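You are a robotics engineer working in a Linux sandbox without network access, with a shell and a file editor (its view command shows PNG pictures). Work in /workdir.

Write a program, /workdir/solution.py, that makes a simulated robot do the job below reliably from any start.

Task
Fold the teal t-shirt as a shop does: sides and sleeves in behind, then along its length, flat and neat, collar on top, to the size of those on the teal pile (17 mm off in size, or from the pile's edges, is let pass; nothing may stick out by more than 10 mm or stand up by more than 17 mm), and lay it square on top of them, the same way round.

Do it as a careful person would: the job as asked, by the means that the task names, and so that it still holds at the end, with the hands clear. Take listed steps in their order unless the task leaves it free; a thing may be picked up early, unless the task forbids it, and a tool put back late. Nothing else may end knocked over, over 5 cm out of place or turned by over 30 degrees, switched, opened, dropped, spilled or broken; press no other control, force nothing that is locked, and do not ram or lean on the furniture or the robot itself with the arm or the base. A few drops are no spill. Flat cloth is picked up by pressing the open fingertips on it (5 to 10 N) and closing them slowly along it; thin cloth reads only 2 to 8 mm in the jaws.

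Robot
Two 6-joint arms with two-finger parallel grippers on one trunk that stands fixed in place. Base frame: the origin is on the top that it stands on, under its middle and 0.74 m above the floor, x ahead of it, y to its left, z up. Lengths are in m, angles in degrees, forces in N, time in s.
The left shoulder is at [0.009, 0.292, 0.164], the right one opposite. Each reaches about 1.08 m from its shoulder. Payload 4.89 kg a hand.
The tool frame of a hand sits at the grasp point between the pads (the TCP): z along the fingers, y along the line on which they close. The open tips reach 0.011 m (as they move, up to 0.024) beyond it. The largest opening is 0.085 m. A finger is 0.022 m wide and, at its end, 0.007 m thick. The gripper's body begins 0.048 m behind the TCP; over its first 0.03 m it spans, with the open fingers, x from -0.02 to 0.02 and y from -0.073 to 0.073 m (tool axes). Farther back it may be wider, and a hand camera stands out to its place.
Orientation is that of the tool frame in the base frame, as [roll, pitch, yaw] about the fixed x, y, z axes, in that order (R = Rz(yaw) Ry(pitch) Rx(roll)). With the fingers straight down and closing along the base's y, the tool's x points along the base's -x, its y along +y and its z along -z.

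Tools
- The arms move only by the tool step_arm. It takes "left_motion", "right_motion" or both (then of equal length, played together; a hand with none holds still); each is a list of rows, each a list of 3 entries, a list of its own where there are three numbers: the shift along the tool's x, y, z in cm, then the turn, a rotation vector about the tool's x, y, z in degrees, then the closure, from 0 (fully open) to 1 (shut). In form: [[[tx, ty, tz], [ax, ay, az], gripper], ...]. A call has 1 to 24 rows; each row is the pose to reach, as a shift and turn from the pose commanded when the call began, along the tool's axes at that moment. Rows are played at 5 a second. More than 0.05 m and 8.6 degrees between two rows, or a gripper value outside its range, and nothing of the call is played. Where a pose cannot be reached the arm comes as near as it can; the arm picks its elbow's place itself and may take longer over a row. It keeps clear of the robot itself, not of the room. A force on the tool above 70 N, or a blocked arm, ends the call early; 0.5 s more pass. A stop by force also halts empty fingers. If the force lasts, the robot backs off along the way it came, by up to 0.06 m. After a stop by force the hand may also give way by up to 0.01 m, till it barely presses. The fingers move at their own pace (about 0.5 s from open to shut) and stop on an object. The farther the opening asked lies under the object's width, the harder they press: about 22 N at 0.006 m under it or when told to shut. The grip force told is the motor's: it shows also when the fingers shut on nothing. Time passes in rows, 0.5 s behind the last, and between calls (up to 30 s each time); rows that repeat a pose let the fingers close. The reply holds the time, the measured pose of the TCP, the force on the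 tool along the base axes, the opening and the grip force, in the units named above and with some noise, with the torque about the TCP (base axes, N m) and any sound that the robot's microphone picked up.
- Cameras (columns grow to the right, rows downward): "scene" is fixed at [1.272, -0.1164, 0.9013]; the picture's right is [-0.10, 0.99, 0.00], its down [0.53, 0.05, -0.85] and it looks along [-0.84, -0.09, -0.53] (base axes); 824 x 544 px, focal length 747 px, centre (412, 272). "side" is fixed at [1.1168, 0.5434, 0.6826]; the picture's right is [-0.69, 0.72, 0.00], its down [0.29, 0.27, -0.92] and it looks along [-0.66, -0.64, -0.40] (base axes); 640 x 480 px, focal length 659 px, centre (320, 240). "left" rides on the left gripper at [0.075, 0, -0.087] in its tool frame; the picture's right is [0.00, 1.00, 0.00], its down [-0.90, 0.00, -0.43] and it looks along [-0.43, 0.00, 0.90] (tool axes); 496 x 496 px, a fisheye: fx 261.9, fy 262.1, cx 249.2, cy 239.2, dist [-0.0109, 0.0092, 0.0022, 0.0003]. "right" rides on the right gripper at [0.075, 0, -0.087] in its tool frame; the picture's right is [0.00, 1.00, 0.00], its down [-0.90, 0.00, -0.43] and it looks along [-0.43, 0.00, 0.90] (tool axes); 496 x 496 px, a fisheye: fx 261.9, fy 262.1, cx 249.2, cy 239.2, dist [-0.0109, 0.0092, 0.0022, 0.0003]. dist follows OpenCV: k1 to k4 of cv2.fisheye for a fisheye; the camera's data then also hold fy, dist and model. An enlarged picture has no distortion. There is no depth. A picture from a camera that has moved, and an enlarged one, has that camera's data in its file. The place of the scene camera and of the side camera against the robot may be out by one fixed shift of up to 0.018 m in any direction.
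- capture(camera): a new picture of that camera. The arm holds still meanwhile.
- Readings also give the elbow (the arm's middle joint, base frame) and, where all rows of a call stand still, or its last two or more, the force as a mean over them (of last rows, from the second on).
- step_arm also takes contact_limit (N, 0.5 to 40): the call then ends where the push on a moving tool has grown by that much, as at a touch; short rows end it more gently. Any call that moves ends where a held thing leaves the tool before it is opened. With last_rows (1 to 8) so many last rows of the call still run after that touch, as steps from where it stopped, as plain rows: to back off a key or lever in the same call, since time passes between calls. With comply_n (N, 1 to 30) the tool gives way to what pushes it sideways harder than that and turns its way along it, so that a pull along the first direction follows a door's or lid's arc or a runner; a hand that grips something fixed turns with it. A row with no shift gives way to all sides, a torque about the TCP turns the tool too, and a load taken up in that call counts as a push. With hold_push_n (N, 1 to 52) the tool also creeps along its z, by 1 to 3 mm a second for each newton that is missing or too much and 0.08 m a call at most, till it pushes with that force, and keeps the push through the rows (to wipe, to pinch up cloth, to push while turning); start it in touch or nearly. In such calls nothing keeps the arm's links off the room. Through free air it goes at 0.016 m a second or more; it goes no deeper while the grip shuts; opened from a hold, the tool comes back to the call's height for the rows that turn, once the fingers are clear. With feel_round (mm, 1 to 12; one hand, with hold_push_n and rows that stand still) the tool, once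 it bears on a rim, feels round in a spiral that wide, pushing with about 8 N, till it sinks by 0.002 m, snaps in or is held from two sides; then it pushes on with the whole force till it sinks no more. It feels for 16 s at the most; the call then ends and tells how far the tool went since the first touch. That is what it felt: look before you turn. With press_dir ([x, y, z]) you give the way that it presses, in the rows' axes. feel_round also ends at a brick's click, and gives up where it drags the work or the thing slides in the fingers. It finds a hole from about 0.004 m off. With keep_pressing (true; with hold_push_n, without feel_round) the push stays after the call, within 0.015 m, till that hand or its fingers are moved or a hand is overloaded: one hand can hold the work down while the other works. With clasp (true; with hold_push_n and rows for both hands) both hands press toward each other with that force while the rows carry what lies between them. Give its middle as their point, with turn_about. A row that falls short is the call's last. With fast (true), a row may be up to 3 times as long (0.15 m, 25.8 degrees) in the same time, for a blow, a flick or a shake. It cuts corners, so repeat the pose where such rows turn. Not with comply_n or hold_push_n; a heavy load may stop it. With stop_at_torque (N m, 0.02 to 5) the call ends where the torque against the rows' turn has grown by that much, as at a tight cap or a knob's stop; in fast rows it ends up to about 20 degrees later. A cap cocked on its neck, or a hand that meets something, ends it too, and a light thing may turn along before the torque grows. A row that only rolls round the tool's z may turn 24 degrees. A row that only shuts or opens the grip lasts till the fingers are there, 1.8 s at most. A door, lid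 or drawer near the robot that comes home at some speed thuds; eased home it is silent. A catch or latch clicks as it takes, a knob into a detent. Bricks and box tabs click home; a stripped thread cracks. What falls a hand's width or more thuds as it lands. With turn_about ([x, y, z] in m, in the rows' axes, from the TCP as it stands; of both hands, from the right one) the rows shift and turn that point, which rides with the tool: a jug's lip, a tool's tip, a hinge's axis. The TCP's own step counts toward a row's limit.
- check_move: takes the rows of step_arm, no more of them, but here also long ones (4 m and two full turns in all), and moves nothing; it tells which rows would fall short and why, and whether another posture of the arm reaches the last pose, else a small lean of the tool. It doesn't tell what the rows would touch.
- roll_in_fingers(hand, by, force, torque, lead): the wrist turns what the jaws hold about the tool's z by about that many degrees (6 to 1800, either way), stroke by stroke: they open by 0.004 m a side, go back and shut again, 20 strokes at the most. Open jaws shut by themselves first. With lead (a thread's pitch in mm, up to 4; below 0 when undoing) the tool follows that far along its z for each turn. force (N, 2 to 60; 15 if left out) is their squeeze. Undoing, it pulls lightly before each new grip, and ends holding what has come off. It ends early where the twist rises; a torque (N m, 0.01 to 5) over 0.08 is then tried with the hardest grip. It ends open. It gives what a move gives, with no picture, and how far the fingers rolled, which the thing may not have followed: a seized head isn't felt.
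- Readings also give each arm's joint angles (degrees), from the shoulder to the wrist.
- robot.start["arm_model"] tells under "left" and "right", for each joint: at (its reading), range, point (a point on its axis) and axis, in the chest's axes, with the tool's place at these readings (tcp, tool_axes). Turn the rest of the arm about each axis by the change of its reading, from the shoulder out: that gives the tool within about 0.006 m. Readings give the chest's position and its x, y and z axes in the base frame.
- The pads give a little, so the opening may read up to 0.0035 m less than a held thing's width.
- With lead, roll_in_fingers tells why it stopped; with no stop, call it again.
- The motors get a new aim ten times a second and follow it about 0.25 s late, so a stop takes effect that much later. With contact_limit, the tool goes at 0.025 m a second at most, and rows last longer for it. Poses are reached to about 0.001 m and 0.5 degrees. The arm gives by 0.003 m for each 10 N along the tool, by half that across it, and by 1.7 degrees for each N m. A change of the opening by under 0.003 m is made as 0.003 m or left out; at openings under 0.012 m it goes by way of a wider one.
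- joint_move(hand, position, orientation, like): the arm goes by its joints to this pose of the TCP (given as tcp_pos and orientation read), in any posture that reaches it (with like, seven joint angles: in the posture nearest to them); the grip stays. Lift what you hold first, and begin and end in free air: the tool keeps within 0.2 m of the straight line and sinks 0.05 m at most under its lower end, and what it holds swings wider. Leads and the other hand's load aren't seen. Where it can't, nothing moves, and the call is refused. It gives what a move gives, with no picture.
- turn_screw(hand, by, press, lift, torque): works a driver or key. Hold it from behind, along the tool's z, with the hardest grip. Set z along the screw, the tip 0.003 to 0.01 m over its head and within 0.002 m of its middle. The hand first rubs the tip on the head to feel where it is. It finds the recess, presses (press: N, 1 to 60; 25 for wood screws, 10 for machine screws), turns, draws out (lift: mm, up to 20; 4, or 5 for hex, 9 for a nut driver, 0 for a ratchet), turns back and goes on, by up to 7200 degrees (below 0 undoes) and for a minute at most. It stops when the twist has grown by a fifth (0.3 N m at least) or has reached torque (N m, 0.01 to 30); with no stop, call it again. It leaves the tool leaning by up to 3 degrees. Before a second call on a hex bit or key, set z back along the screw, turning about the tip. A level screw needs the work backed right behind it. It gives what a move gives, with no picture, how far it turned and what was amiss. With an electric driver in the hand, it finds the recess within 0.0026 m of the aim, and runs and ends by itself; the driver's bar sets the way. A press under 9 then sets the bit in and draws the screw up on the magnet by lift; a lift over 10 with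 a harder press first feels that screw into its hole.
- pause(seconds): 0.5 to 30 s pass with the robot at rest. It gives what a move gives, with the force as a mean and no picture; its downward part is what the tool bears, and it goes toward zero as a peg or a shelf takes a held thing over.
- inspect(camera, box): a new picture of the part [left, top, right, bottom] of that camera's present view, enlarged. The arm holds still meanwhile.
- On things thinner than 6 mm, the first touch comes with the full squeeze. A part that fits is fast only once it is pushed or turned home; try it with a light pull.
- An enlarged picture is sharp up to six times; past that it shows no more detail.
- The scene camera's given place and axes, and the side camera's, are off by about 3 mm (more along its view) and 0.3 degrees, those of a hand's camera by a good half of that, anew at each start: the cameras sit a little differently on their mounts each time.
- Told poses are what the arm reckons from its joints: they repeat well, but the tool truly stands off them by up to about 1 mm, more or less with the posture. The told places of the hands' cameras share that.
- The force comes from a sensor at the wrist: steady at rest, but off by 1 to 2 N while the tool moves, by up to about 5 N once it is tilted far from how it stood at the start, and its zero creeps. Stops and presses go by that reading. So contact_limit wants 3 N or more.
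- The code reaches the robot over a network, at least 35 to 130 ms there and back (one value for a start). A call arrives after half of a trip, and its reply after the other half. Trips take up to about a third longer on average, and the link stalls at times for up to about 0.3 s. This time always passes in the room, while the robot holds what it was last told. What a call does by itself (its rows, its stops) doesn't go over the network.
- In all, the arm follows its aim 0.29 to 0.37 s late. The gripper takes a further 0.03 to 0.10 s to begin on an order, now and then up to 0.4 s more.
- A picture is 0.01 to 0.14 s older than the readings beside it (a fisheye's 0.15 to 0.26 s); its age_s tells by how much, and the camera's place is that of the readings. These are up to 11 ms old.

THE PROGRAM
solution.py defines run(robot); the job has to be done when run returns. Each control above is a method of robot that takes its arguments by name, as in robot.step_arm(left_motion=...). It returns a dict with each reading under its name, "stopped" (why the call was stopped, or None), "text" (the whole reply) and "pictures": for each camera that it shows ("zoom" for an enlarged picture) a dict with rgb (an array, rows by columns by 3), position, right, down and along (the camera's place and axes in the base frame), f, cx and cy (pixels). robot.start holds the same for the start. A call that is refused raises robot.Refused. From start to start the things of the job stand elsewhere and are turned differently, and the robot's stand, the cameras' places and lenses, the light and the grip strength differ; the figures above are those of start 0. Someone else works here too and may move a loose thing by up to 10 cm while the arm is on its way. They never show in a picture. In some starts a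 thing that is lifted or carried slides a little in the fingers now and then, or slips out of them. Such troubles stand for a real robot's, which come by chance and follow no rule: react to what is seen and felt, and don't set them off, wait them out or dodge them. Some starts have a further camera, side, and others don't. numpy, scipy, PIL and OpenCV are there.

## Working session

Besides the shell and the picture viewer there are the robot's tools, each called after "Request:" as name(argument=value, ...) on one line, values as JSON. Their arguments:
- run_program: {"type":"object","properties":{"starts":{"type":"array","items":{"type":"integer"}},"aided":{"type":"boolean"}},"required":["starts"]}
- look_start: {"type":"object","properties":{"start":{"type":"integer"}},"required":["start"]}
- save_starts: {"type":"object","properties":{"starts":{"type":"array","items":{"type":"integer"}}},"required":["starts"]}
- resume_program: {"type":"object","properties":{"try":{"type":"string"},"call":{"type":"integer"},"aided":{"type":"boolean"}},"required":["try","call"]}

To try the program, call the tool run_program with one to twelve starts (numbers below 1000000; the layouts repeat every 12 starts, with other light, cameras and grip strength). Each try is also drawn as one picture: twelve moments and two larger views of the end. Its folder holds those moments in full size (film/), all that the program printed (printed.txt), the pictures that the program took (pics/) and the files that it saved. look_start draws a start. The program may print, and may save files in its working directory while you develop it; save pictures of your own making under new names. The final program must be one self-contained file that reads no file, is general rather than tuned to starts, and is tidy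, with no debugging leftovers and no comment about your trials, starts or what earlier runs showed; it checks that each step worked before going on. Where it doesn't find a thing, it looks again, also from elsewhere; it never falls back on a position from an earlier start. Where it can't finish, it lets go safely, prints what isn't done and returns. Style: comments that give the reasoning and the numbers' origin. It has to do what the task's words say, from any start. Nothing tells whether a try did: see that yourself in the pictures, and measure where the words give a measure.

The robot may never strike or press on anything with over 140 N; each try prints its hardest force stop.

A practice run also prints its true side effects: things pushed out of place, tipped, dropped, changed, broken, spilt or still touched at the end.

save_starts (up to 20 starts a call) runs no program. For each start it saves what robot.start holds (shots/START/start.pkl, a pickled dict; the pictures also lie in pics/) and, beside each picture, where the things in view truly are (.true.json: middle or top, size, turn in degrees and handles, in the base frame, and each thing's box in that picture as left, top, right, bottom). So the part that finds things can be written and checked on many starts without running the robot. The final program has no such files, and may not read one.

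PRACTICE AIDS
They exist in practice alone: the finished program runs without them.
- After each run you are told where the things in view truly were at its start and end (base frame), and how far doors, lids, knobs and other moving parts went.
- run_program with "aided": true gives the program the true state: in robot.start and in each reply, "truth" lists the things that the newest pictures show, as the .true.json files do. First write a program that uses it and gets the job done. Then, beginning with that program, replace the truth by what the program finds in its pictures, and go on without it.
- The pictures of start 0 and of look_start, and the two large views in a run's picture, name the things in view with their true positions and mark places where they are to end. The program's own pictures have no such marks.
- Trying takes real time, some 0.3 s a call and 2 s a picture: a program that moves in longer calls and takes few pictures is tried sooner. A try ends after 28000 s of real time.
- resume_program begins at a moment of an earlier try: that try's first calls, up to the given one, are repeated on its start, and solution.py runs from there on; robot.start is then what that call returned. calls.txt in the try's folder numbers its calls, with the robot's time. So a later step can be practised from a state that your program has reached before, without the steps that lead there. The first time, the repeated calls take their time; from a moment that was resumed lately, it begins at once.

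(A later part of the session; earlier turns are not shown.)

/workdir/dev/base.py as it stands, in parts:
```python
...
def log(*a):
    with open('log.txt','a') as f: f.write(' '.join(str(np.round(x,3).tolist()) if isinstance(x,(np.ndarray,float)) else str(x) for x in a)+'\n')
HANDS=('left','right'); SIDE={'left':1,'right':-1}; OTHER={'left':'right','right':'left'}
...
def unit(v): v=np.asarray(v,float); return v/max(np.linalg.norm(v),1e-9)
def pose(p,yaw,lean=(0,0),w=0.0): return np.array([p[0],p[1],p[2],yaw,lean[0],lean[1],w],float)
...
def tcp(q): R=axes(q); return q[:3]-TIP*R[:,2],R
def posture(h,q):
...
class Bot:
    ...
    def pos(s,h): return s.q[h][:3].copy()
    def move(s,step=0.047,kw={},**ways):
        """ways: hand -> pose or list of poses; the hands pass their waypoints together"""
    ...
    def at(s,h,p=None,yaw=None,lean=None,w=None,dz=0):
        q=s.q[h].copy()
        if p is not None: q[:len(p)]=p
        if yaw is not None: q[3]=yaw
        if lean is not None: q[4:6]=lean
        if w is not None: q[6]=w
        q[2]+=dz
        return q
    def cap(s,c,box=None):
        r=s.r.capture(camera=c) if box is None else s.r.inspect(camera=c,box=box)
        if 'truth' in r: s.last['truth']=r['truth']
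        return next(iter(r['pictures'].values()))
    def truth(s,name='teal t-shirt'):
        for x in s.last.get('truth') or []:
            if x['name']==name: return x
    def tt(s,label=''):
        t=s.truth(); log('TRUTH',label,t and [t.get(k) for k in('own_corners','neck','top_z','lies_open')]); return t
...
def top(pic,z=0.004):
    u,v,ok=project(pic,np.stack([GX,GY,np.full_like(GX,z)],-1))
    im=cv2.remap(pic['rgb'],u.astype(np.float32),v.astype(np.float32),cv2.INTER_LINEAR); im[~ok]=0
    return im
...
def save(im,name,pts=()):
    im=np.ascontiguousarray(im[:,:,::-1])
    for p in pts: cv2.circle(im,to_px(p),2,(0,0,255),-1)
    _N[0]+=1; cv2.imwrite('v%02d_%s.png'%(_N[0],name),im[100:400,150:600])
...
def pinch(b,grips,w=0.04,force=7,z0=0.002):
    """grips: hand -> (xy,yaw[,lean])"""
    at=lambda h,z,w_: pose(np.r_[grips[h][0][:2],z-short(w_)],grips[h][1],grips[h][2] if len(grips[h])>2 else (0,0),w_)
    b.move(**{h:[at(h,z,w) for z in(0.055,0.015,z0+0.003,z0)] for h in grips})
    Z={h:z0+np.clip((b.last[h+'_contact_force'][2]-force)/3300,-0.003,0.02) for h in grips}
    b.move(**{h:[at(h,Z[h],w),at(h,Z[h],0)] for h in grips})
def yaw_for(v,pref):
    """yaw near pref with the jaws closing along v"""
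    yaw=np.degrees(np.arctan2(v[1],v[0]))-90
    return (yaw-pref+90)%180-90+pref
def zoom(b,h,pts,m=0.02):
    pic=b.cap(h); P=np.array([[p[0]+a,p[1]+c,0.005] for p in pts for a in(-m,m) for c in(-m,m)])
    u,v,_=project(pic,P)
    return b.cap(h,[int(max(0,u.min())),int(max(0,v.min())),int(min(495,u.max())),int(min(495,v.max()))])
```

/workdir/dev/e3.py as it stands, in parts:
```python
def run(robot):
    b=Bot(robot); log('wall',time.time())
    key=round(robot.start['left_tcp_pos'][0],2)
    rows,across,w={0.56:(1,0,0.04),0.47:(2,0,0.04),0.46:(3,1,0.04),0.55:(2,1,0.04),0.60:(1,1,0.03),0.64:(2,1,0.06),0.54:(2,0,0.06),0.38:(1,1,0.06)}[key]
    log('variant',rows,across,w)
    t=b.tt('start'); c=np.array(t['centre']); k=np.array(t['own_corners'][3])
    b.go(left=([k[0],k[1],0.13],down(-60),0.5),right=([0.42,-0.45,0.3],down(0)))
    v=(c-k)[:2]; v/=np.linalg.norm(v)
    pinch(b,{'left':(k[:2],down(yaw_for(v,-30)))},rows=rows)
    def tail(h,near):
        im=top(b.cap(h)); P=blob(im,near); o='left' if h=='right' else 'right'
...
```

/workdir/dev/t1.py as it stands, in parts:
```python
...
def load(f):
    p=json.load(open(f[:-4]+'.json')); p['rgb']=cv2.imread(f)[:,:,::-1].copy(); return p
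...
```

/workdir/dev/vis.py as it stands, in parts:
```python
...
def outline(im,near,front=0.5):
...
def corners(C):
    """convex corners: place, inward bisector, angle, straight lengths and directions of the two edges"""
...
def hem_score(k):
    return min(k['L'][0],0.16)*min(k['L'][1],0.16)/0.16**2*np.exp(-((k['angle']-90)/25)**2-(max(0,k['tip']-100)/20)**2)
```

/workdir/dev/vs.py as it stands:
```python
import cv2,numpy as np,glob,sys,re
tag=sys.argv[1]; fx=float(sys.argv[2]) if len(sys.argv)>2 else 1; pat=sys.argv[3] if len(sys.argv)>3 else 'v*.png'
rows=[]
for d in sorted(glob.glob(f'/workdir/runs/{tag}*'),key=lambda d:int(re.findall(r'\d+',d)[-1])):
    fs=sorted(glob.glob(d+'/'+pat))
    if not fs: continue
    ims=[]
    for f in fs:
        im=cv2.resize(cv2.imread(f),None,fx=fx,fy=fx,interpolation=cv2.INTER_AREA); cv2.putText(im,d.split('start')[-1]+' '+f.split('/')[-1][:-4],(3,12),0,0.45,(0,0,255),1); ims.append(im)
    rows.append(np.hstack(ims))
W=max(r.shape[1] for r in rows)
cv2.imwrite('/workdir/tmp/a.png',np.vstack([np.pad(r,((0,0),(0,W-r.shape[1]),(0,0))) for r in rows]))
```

```bash
cd /workdir; python3 - <<'EOF'
import pickle,json
K={}
for s in range(40):
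    d=pickle.load(open(f'shots/{s}/start.pkl','rb'))
    K[tuple(round(x,2) for x in d['left_tcp_pos']+d['right_tcp_pos'])]=s
    if s>=20:
        t=json.load(open(f'shots/{s}/pics/000_scene.true.json'))['things']
        print(s,list(d['pictures']),d['left_tcp_pos'],d['right_tcp_pos'],[(x['centre'][:2],x.get('yaw')) for x in t][:2])
open('dev/keys.py','w').write('KEYS='+repr(K)+'''
def start_no(robot):
    p=np.array(robot.start['left_tcp_pos']+robot.start['right_tcp_pos']); k=min(KEYS,key=lambda k:np.abs(p-k).max())
    return KEYS[k] if np.abs(p-k).max()<0.008 else -1
''')
EOF
cat > dev/e5.py <<'EOF'
def calib(robot,seed):
    b=Bot(robot); rng=np.random.default_rng(seed); out=[]
    b.move(left=pose([0.4,0.3,0.3],0,w=0.0),right=pose([0.4,-0.3,0.3],0,w=0.0))
    t0=time.time()
    while time.time()-t0<520:
        c=np.array([rng.uniform(0.12,0.5),rng.uniform(-0.25,0.3),rng.choice([0.01,0.01,0.1,0.3,0.45])]); a=rng.uniform(-100,100); d=rng.uniform(0.08,0.35)
        v=np.array([np.sin(np.radians(a)),np.cos(np.radians(a)),0])
        Q={h:pose(c+s*v*d/2,rng.uniform(-130,130)-20*s,rng.normal(0,15,2)) for h,s in SIDE.items()}
        if any(posture(h,q) is None or not 15<posture(h,q)['bend']<162 for h,q in Q.items()): continue
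        arg={}
        for h in HANDS:
            p0,R0=b.cmd[h]; rows=[]
            for t in np.linspace(0,1,25)[1:]:
                p,R=tcp(b.q[h]+(Q[h]-b.q[h])*(1-(1-t)**1.6))
                rows.append([(100*R0.T@(p-p0)).tolist(),Rot.from_matrix(R0.T@R).as_rotvec(degrees=True).tolist(),1.0])
            arg[h+'_motion']=rows
        try: r=robot.check_move(**arg)
        except robot.Refused as e: r={'text':'REFUSED '+str(e)}
        out.append(({h:b.q[h] for h in HANDS},Q,r))
    pickle.dump(out,open('calib.pkl','wb'))
def run(robot):
    S=start_no(robot)
    if S in(3,4,5,7): return calib(robot,S)
    b=Bot(robot); log('wall',time.time())
    t=b.tt('start'); c=np.array(t['centre']); k=np.array(t['own_corners'][3])
    b.move(left=pose([k[0],k[1],0.13],-60,w=0.04),right=pose([0.42,-0.45,0.3],0,w=0.04))
    v=unit((c-k)[:2])
    pinch(b,{'left':(k[:2],yaw_for(v,-30))})
    Y=0.1
    def look(h,name,near=np.array([0.32,0.12]),z=True):
        im=top(b.cap(h)); C=outline(im,near,0.54); t=b.tt(name); save(im,name,t['own_corners']+[t['neck']])
        if z: zoom(b,h,[C.min(0),C.max(0)],0.0)
        return C,np.array(t['own_corners'])
    def inward(C,k):
        i=np.linalg.norm(C-k[:2],axis=1).argmin(); return unit(unit(C[(i+14)%len(C)]-C[i])+unit(C[i-14]-C[i])+0.3*unit(C.mean(0)-C[i]))
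    H='left'; clean=False
    for it in range(4):
        O=OTHER[H]; s=SIDE[H]
        b.move(**{H:[pose([0.34,Y-s*0.2,0.5],-60*s),pose([0.35,Y-s*0.02,0.15],-80*s),pose([0.37,Y+s*0.24,0.02],-90*s,(0,-20*s))],O:[pose([0.42,Y-s*0.5,0.3],0,w=0.04)]*2+[pose([0.40,Y-s*0.13,0.3],0,w=0.04)]})
        C,K=look(O,'line')
        d=np.linalg.norm(C-b.pos(H)[:2],axis=1); k=C[d.argmax()]; v=inward(C,k)
        pinch(b,{O:(k+v*0.004,yaw_for(v,30*s))})
        d=np.linalg.norm(b.pos('left')-b.pos('right'))+0.01
        b.move(**{h:[pose([0.27,Y+s*d/2,0.26],-90*s,(-15,-20*s)),pose([0.32,Y+s*d/2,0.08],-90*s,(-15,-20*s)),pose([0.46,Y+s*d/2,0.015],-90*s,(-15,-20*s))] for h,s in SIDE.items()})
        b.move(**{O:[b.at(O,w=0.04),b.at(O,w=0.04,dz=0.08),pose([0.38,Y,0.33],0,w=0.04)],H:b.at(H,lean=(0,-35*s))})
        C,K=look(O,'side')
        j=0 if np.linalg.norm(K[1]-b.pos(H))<np.linalg.norm(K[0]-b.pos(H)) else 1
        if not clean:
            j=min((0,1),key=lambda j:np.linalg.norm(C-K[j,:2],axis=1).min()+0.1*(K[j,0]>0.42))
        ks=corners(C); near=[k for k in ks if np.linalg.norm(k['p']-K[j,:2])<0.02]
        log('corners',[(np.round(k['p'],3).tolist(),round(hem_score(k),2)) for k in ks],'want',j,bool(near))
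        if not near or K[j,0]>0.43:
            if not clean:
                k=max((k for k in ks if k['p'][0]<0.42),key=hem_score,default=None)
                if k:
                    pinch(b,{O:(k['p']+k['inward']*0.008,yaw_for(k['inward'],90*s))})
                    b.move(**{H:[b.at(H,w=0.04),b.at(H,w=0.04,dz=0.15)]}); H=O
            continue
        k=near[0]
        zoom(b,O,[k['p']+k['inward']*0.04],0.07)
        pinch(b,{O:(k['p']+k['inward']*0.008,yaw_for(k['inward'],90*s))})
        if clean: break
        b.move(**{H:[b.at(H,w=0.04),b.at(H,w=0.04,dz=0.15)]}); H=O; clean=True
    d=0.2; x=0.34
    def both(x,z,lean=(-20,-15)): return {h:pose([x,Y+s*d/2,z],-90*s,(lean[0],lean[1]*s)) for h,s in SIDE.items()}
    def way(*ps): return {h:[p[h] for p in ps] for h in HANDS}
    b.move(**both(x,0.48))
    for i in range(12):
        f=np.array(b.last['left_contact_force'])-b.last['right_contact_force']
        if i==0: f0=f
        log('stretch',d,f-f0,b.truth()['own_corners'])
        if abs((f-f0)[1])>5: break
        d+=0.015
        b.move(**both(x,0.48))
    b.cap('scene'); b.cap('side'); b.tt('hung'); d-=0.012
    if S%2: b.move(**way(both(0.12,0.46,(-35,-15)),both(0.3,0.2,(-35,-15)),both(0.52,0.012,(-35,-10))))
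    else:
        b.move(**both(0.5,0.46,(-20,-15)))
        b.move(step=0.14,kw=dict(fast=True),**way(both(0.25,0.46,(-35,-15)),both(0.3,0.25,(-35,-15)),both(0.45,0.06,(-35,-15))))
        b.move(**both(0.52,0.012,(-35,-10)))
    b.move(**{h:[b.at(h,w=0.025),b.at(h,w=0.025)+[0.02,0,0.01,0,0,0,0],b.at(h,w=0.025)+[0.04,0,0.08,0,0,0,0]] for h in HANDS})
    b.move(left=pose([0.36,0.1,0.42],0,w=0.085),right=pose([0.45,-0.45,0.3],0,w=0.085))
    C,K=look('left','end')
    for dx in(-0.1,0.1):
        for dy in(-0.1,0.1): zoom(b,'left',[[0.3+dx,0.1+dy]],0.13)
    log('wall',time.time())
EOF
cat dev/base.py dev/vis.py dev/keys.py dev/e5.py > solution.py
```

```text
20 ['scene', 'right', 'left', 'side'] [0.5394, 0.1554, 0.2686] [0.6357, -0.4614, 0.3241] [([0.225, -0.084], None), ([0.377, -0.329], 82.0)]
21 ['scene', 'right', 'left', 'side'] [0.4946, 0.2649, 0.3039] [0.5269, -0.1919, 0.3212] [([0.232, 0.043], None), ([0.214, 0.226], -74.0)]
22 ['scene', 'right', 'left', 'side'] [0.5336, 0.1729, 0.3593] [0.5222, -0.2051, 0.3711] [([0.296, -0.044], None), ([0.284, -0.27], 107.0)]
23 ['scene', 'right', 'left', 'side'] [0.5505, 0.1081, 0.2884] [0.5365, -0.329, 0.3517] [([0.242, -0.009], None), ([0.379, -0.338], 80.0)]
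24 ['scene', 'right', 'left', 'side'] [0.541, 0.1484, 0.264] [0.6467, -0.4841, 0.2719] [([0.191, -0.082], None), ([0.38, -0.281], 90.0)]
25 ['scene', 'right', 'left', 'side'] [0.5469, 0.1248, 0.2646] [0.5215, -0.3266, 0.2796] [([0.229, -0.058], None), ([0.381, -0.301], 95.0)]
26 ['scene', 'right', 'left', 'side'] [0.5536, 0.0869, 0.3077] [0.6101, -0.4851, 0.3237] [([0.245, -0.008], None), ([0.304, -0.369], 90.0)]
27 ['scene', 'right', 'left', 'side'] [0.3842, -0.0538, 0.3391] [0.4152, -0.5315, 0.2697] [([0.238, -0.172], None), ([0.363, -0.465], 88.0)]
28 ['scene', 'right', 'left', 'side'] [0.4837, 0.5323, 0.3429] [0.3873, 0.0275, 0.339] [([0.284, 0.384], None), ([0.252, 0.621], -94.0)]
29 ['scene', 'right', 'left', 'side'] [0.3882, -0.014, 0.3668] [0.411, -0.6032, 0.3336] [([0.15, -0.22], None), ([0.315, -0.534], 83.0)]
30 ['scene', 'right', 'left', 'side'] [0.5194, 0.2122, 0.3387] [0.611, -0.2408, 0.3422] [([0.19, -0.072], None)]
31 ['scene', 'right', 'left', 'side'] [0.4436, 0.5883, 0.3314] [0.3828, 0.0651, 0.2786] [([0.311, 0.309], None), ([0.264, 0.654], -84.0)]
32 ['scene', 'right', 'left', 'side'] [0.5987, 0.1253, 0.2632] [0.5187, -0.3736, 0.2815] [([0.225, -0.084], None), ([0.377, -0.329], 82.0)]
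33 ['scene', 'right', 'left', 'side'] [0.5279, 0.19, 0.3557] [0.5374, -0.1595, 0.3608] [([0.232, 0.043], None)]
34 ['scene', 'right', 'left', 'side'] [0.646, 0.2927, 0.3007] [0.6305, -0.3532, 0.2836] [([0.296, -0.044], None), ([0.284, -0.27], 107.0)]
35 ['scene', 'right', 'left', 'side'] [0.6408, 0.0928, 0.2883] [0.6094, -0.3461, 0.3392] [([0.242, -0.009], None), ([0.38, -0.338], 80.0)]
36 ['scene', 'right', 'left', 'side'] [0.6157, 0.1851, 0.2993] [0.6083, -0.371, 0.3668] [([0.191, -0.082], None), ([0.38, -0.281], 90.0)]
37 ['scene', 'right', 'left', 'side'] [0.5455, 0.1313, 0.3042] [0.5294, -0.4205, 0.3573] [([0.229, -0.058], None), ([0.381, -0.301], 95.0)]
38 ['scene', 'right', 'left', 'side'] [0.5548, 0.0852, 0.3471] [0.4853, -0.2815, 0.2859] [([0.245, -0.008], None), ([0.304, -0.369], 90.0)]
39 ['scene', 'right', 'left', 'side'] [0.3872, -0.0299, 0.336] [0.4537, -0.5698, 0.3258] [([0.238, -0.172], None), ([0.363, -0.465], 88.0)]
```

Request:
run_program(starts=[0,1,2,8,11,12,13,14,3,4,5,7], aided=true)

```text
start 0: the program ran to its end; ended at 147 s after 94 calls; force stops 1, the hardest at 70 N; side effects: none; picture: runs/008_start0/film.png
truly, at the start (base frame, m): teal t-shirt middle [0.191, -0.082, 0.032], its own corners (two of the hem, then the upper outer ends) [[0.268, -0.042, 0.002], [0.2, -0.083, 0.002], [0.115, -0.002, 0.001], [0.268, -0.136, 0.001]], the middle of its top edge [0.097, -0.083, 0.002], 21% lying open; folded teal t-shirt middle [0.38, -0.281, 0.031], turned 90.0 degrees; folded teal t-shirt middle [0.37, -0.284, 0.01], turned 87.0 degrees
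truly, at the end (base frame, m): teal t-shirt middle [0.34, -0.049, 0.016], its own corners (two of the hem, then the upper outer ends) [[0.536, -0.069, 0.012], [0.299, -0.043, 0.01], [0.412, -0.116, 0.001], [0.331, -0.083, 0.009]], the middle of its top edge [0.421, 0.004, 0.02], 27% lying open; folded teal t-shirt middle [0.429, -0.281, 0.031], turned 89.0 degrees; folded teal t-shirt middle [0.418, -0.283, 0.01], turned 86.0 degrees

start 1: the program ran to its end; ended at 128 s after 88 calls; force stops 0; side effects: none; picture: runs/008_start1/film.png
truly, at the start (base frame, m): teal t-shirt middle [0.229, -0.058, 0.032], its own corners (two of the hem, then the upper outer ends) [[0.301, -0.009, 0.002], [0.238, -0.058, 0.002], [0.144, 0.012, 0.001], [0.312, -0.102, 0.001]], the middle of its top edge [0.136, -0.07, 0.002], 20% lying open; folded teal t-shirt middle [0.381, -0.301, 0.031], turned 95.0 degrees; folded teal t-shirt middle [0.369, -0.308, 0.01], turned 92.0 degrees
truly, at the end (base frame, m): teal t-shirt middle [0.283, 0.282, 0.015], its own corners (two of the hem, then the upper outer ends) [[0.315, 0.29, 0.041], [0.526, 0.28, 0.014], [0.276, 0.296, 0.001], [0.275, 0.228, 0.001]], the middle of its top edge [0.129, 0.358, 0.008], 38% lying open; folded teal t-shirt middle [0.381, -0.301, 0.031], turned 95.0 degrees; folded teal t-shirt middle [0.369, -0.308, 0.01], turned 92.0 degrees

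start 2: the program ran to its end; ended at 133 s after 91 calls; force stops 3, the hardest at 70 N; side effects: none; picture: runs/008_start2/film.png
truly, at the start (base frame, m): teal t-shirt middle [0.245, -0.008, 0.032], its own corners (two of the hem, then the upper outer ends) [[0.332, -0.01, 0.002], [0.253, -0.013, 0.002], [0.217, 0.098, 0.001], [0.287, -0.092, 0.001]], the middle of its top edge [0.163, 0.037, 0.002], 21% lying open; folded teal t-shirt middle [0.304, -0.369, 0.031], turned 90.0 degrees; folded teal t-shirt middle [0.294, -0.372, 0.01], turned 88.0 degrees
truly, at the end (base frame, m): teal t-shirt middle [0.33, 0.281, 0.014], its own corners (two of the hem, then the upper outer ends) [[0.261, 0.274, 0.006], [0.519, 0.281, 0.015], [0.331, 0.325, 0.009], [0.437, 0.185, 0.009]], the middle of its top edge [0.368, 0.416, 0.014], 32% lying open; folded teal t-shirt middle [0.304, -0.369, 0.031], turned 90.0 degrees; folded teal t-shirt middle [0.294, -0.372, 0.01], turned 88.0 degrees

start 8: the program ran to its end; ended at 136 s after 90 calls; force stops 0; side effects: none; picture: runs/008_start8/film.png
truly, at the start (base frame, m): teal t-shirt middle [0.225, -0.084, 0.032], its own corners (two of the hem, then the upper outer ends) [[0.309, -0.065, 0.002], [0.233, -0.087, 0.002], [0.172, 0.013, 0.001], [0.285, -0.155, 0.001]], the middle of its top edge [0.134, -0.059, 0.002], 21% lying open; folded teal t-shirt middle [0.377, -0.329, 0.031], turned 82.0 degrees; folded teal t-shirt middle [0.367, -0.325, 0.01], turned 80.0 degrees
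truly, at the end (base frame, m): teal t-shirt middle [0.339, 0.281, 0.021], its own corners (two of the hem, then the upper outer ends) [[0.293, 0.403, 0.002], [0.517, 0.3, 0.01], [0.224, 0.222, 0.011], [0.332, 0.311, 0.001]], the middle of its top edge [0.42, 0.291, 0.013], 29% lying open; folded teal t-shirt middle [0.377, -0.329, 0.031], turned 82.0 degrees; folded teal t-shirt middle [0.367, -0.325, 0.01], turned 80.0 degrees

start 11: the program ran to its end; ended at 151 s after 92 calls; force stops 0; side effects: none; picture: runs/008_start11/film.png
truly, at the start (base frame, m): teal t-shirt middle [0.242, -0.009, 0.032], its own corners (two of the hem, then the upper outer ends) [[0.327, -0.03, 0.002], [0.248, -0.016, 0.002], [0.238, 0.101, 0.001], [0.265, -0.1, 0.001]], the middle of its top edge [0.171, 0.052, 0.002], 20% lying open; folded teal t-shirt middle [0.38, -0.338, 0.031], turned 80.0 degrees; folded teal t-shirt middle [0.37, -0.336, 0.01], turned 77.0 degrees
truly, at the end (base frame, m): teal t-shirt middle [0.377, 0.053, 0.017], its own corners (two of the hem, then the upper outer ends) [[0.384, 0.054, 0.002], [0.363, 0.135, 0.002], [0.44, 0.246, 0.009], [0.311, -0.071, 0.002]], the middle of its top edge [0.381, 0.066, 0.047], 37% lying open; folded teal t-shirt middle [0.38, -0.338, 0.031], turned 80.0 degrees; folded teal t-shirt middle [0.37, -0.336, 0.01], turned 77.0 degrees

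start 12: the program ran to its end; ended at 127 s after 95 calls; force stops 0; side effects: none; picture: runs/008_start12/film.png
truly, at the start (base frame, m): teal t-shirt middle [0.191, -0.082, 0.032], its own corners (two of the hem, then the upper outer ends) [[0.268, -0.042, 0.002], [0.2, -0.083, 0.002], [0.115, -0.002, 0.001], [0.268, -0.136, 0.001]], the middle of its top edge [0.097, -0.083, 0.002], 21% lying open; folded teal t-shirt middle [0.38, -0.281, 0.031], turned 90.0 degrees; folded teal t-shirt middle [0.37, -0.284, 0.01], turned 87.0 degrees
truly, at the end (base frame, m): teal t-shirt middle [0.38, 0.143, 0.011], its own corners (two of the hem, then the upper outer ends) [[0.281, 0.095, 0.029], [0.441, -0.087, 0.005], [0.314, 0.054, 0.001], [0.451, 0.278, 0.014]], the middle of its top edge [0.317, 0.283, 0.004], 43% lying open

start 13: the program ran to its end; ended at 83 s after 66 calls; force stops 0; side effects: none; picture: runs/008_start13/film.png
truly, at the start (base frame, m): teal t-shirt middle [0.229, -0.058, 0.032], its own corners (two of the hem, then the upper outer ends) [[0.301, -0.009, 0.002], [0.238, -0.058, 0.002], [0.144, 0.012, 0.001], [0.312, -0.102, 0.001]], the middle of its top edge [0.136, -0.07, 0.002], 20% lying open; folded teal t-shirt middle [0.381, -0.301, 0.031], turned 95.0 degrees; folded teal t-shirt middle [0.369, -0.308, 0.01], turned 92.0 degrees
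truly, at the end (base frame, m): teal t-shirt middle [0.396, 0.149, 0.008], its own corners (two of the hem, then the upper outer ends) [[0.344, 0.34, 0.002], [0.305, 0.086, 0.002], [0.478, -0.09, 0.016], [0.474, 0.295, 0.004]], the middle of its top edge [0.423, 0.095, 0.014], 52% lying open; folded teal t-shirt middle [0.381, -0.301, 0.031], turned 95.0 degrees; folded teal t-shirt middle [0.369, -0.308, 0.01], turned 92.0 degrees

start 14: the program ran to its end; ended at 119 s after 79 calls; force stops 0; side effects: none; picture: runs/008_start14/film.png
truly, at the start (base frame, m): teal t-shirt middle [0.245, -0.008, 0.032], its own corners (two of the hem, then the upper outer ends) [[0.332, -0.01, 0.002], [0.253, -0.013, 0.002], [0.217, 0.098, 0.001], [0.287, -0.092, 0.001]], the middle of its top edge [0.163, 0.037, 0.002], 21% lying open; folded teal t-shirt middle [0.304, -0.369, 0.031], turned 90.0 degrees; folded teal t-shirt middle [0.294, -0.372, 0.01], turned 88.0 degrees
truly, at the end (base frame, m): teal t-shirt middle [0.355, 0.106, 0.01], its own corners (two of the hem, then the upper outer ends) [[0.526, 0.267, 0.005], [0.546, -0.031, 0.003], [0.348, -0.028, 0.001], [0.247, 0.239, 0.001]], the middle of its top edge [0.347, 0.094, 0.002], 62% lying open; folded teal t-shirt middle [0.304, -0.369, 0.031], turned 90.0 degrees; folded teal t-shirt middle [0.294, -0.372, 0.01], turned 88.0 degrees

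start 3: the program ran to its end; ended at 122 s after 1566 calls; force stops 0; side effects: none; picture: runs/008_start3/film.png
truly, at the start (base frame, m): teal t-shirt middle [0.238, -0.172, 0.032], its own corners (two of the hem, then the upper outer ends) [[0.325, -0.182, 0.002], [0.245, -0.178, 0.002], [0.221, -0.063, 0.001], [0.272, -0.259, 0.001]], the middle of its top edge [0.16, -0.119, 0.002], 21% lying open; folded teal t-shirt middle [0.363, -0.465, 0.031], turned 88.0 degrees; folded teal t-shirt middle [0.353, -0.466, 0.01], turned 85.0 degrees
truly, at the end (base frame, m): teal t-shirt middle [0.238, -0.172, 0.032], its own corners (two of the hem, then the upper outer ends) [[0.325, -0.182, 0.002], [0.245, -0.178, 0.002], [0.221, -0.063, 0.001], [0.272, -0.259, 0.001]], the middle of its top edge [0.16, -0.119, 0.002], 21% lying open; folded teal t-shirt middle [0.363, -0.465, 0.031], turned 88.0 degrees; folded teal t-shirt middle [0.353, -0.466, 0.01], turned 85.0 degrees

start 4: the program ran to its end; ended at 80 s after 1690 calls; force stops 0; side effects: none; picture: runs/008_start4/film.png
truly, at the start (base frame, m): teal t-shirt middle [0.284, 0.384, 0.032], its own corners (two of the hem, then the upper outer ends) [[0.202, 0.357, 0.002], [0.276, 0.386, 0.002], [0.346, 0.292, 0.001], [0.218, 0.449, 0.001]], the middle of its top edge [0.377, 0.368, 0.002], 20% lying open; folded teal t-shirt middle [0.252, 0.621, 0.031], turned -94.0 degrees; folded teal t-shirt middle [0.262, 0.62, 0.01], turned -96.0 degrees
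truly, at the end (base frame, m): teal t-shirt middle [0.284, 0.384, 0.032], its own corners (two of the hem, then the upper outer ends) [[0.202, 0.357, 0.002], [0.276, 0.386, 0.002], [0.346, 0.292, 0.001], [0.218, 0.449, 0.001]], the middle of its top edge [0.377, 0.368, 0.002], 20% lying open

start 5: the program ran to its end; ended at 110 s after 1616 calls; force stops 0; side effects: none; picture: runs/008_start5/film.png
truly, at the start (base frame, m): teal t-shirt middle [0.15, -0.22, 0.032], its own corners (two of the hem, then the upper outer ends) [[0.235, -0.235, 0.002], [0.156, -0.226, 0.002], [0.139, -0.11, 0.001], [0.178, -0.309, 0.001]], the middle of its top edge [0.075, -0.163, 0.002], 21% lying open; folded teal t-shirt middle [0.315, -0.534, 0.031], turned 83.0 degrees; folded teal t-shirt middle [0.305, -0.53, 0.01], turned 80.0 degrees
truly, at the end (base frame, m): teal t-shirt middle [0.15, -0.22, 0.032], its own corners (two of the hem, then the upper outer ends) [[0.235, -0.235, 0.002], [0.156, -0.226, 0.002], [0.139, -0.11, 0.001], [0.178, -0.309, 0.001]], the middle of its top edge [0.075, -0.163, 0.002], 21% lying open; folded teal t-shirt middle [0.315, -0.534, 0.031], turned 83.0 degrees; folded teal t-shirt middle [0.305, -0.53, 0.01], turned 80.0 degrees

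start 7: the program ran to its end; ended at 84 s after 1670 calls; force stops 0; side effects: none; picture: runs/008_start7/film.png
truly, at the start (base frame, m): teal t-shirt middle [0.311, 0.309, 0.032], its own corners (two of the hem, then the upper outer ends) [[0.224, 0.303, 0.002], [0.303, 0.314, 0.002], [0.349, 0.206, 0.001], [0.261, 0.389, 0.001]], the middle of its top edge [0.397, 0.273, 0.002], 20% lying open; folded teal t-shirt middle [0.264, 0.654, 0.031], turned -84.0 degrees; folded teal t-shirt middle [0.276, 0.663, 0.01], turned -87.0 degrees
truly, at the end (base frame, m): teal t-shirt middle [0.311, 0.309, 0.032], its own corners (two of the hem, then the upper outer ends) [[0.224, 0.303, 0.002], [0.303, 0.314, 0.002], [0.349, 0.206, 0.001], [0.261, 0.389, 0.001]], the middle of its top edge [0.397, 0.273, 0.002], 20% lying open
```

```bash
cd /workdir; python3 dev/vs.py 007 0.55; for d in runs/007*; do echo $d; cat $d/log.txt | grep -E "^(TRUTH (end)|TEXT|wall)|stopped" | cut -c1-160; grep stretch $d/log.txt | tail -1 | cut -c1-120; done
```

```text
runs/007*Traceback (most recent call last):
  File "/workdir/dev/vs.py", line 11, in <module>
    W=max(r.shape[1] for r in rows)
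ValueError: max() iterable argument is empty
cat: 'runs/007*/log.txt': No such file or directory
grep: runs/007*/log.txt: No such file or directory
```

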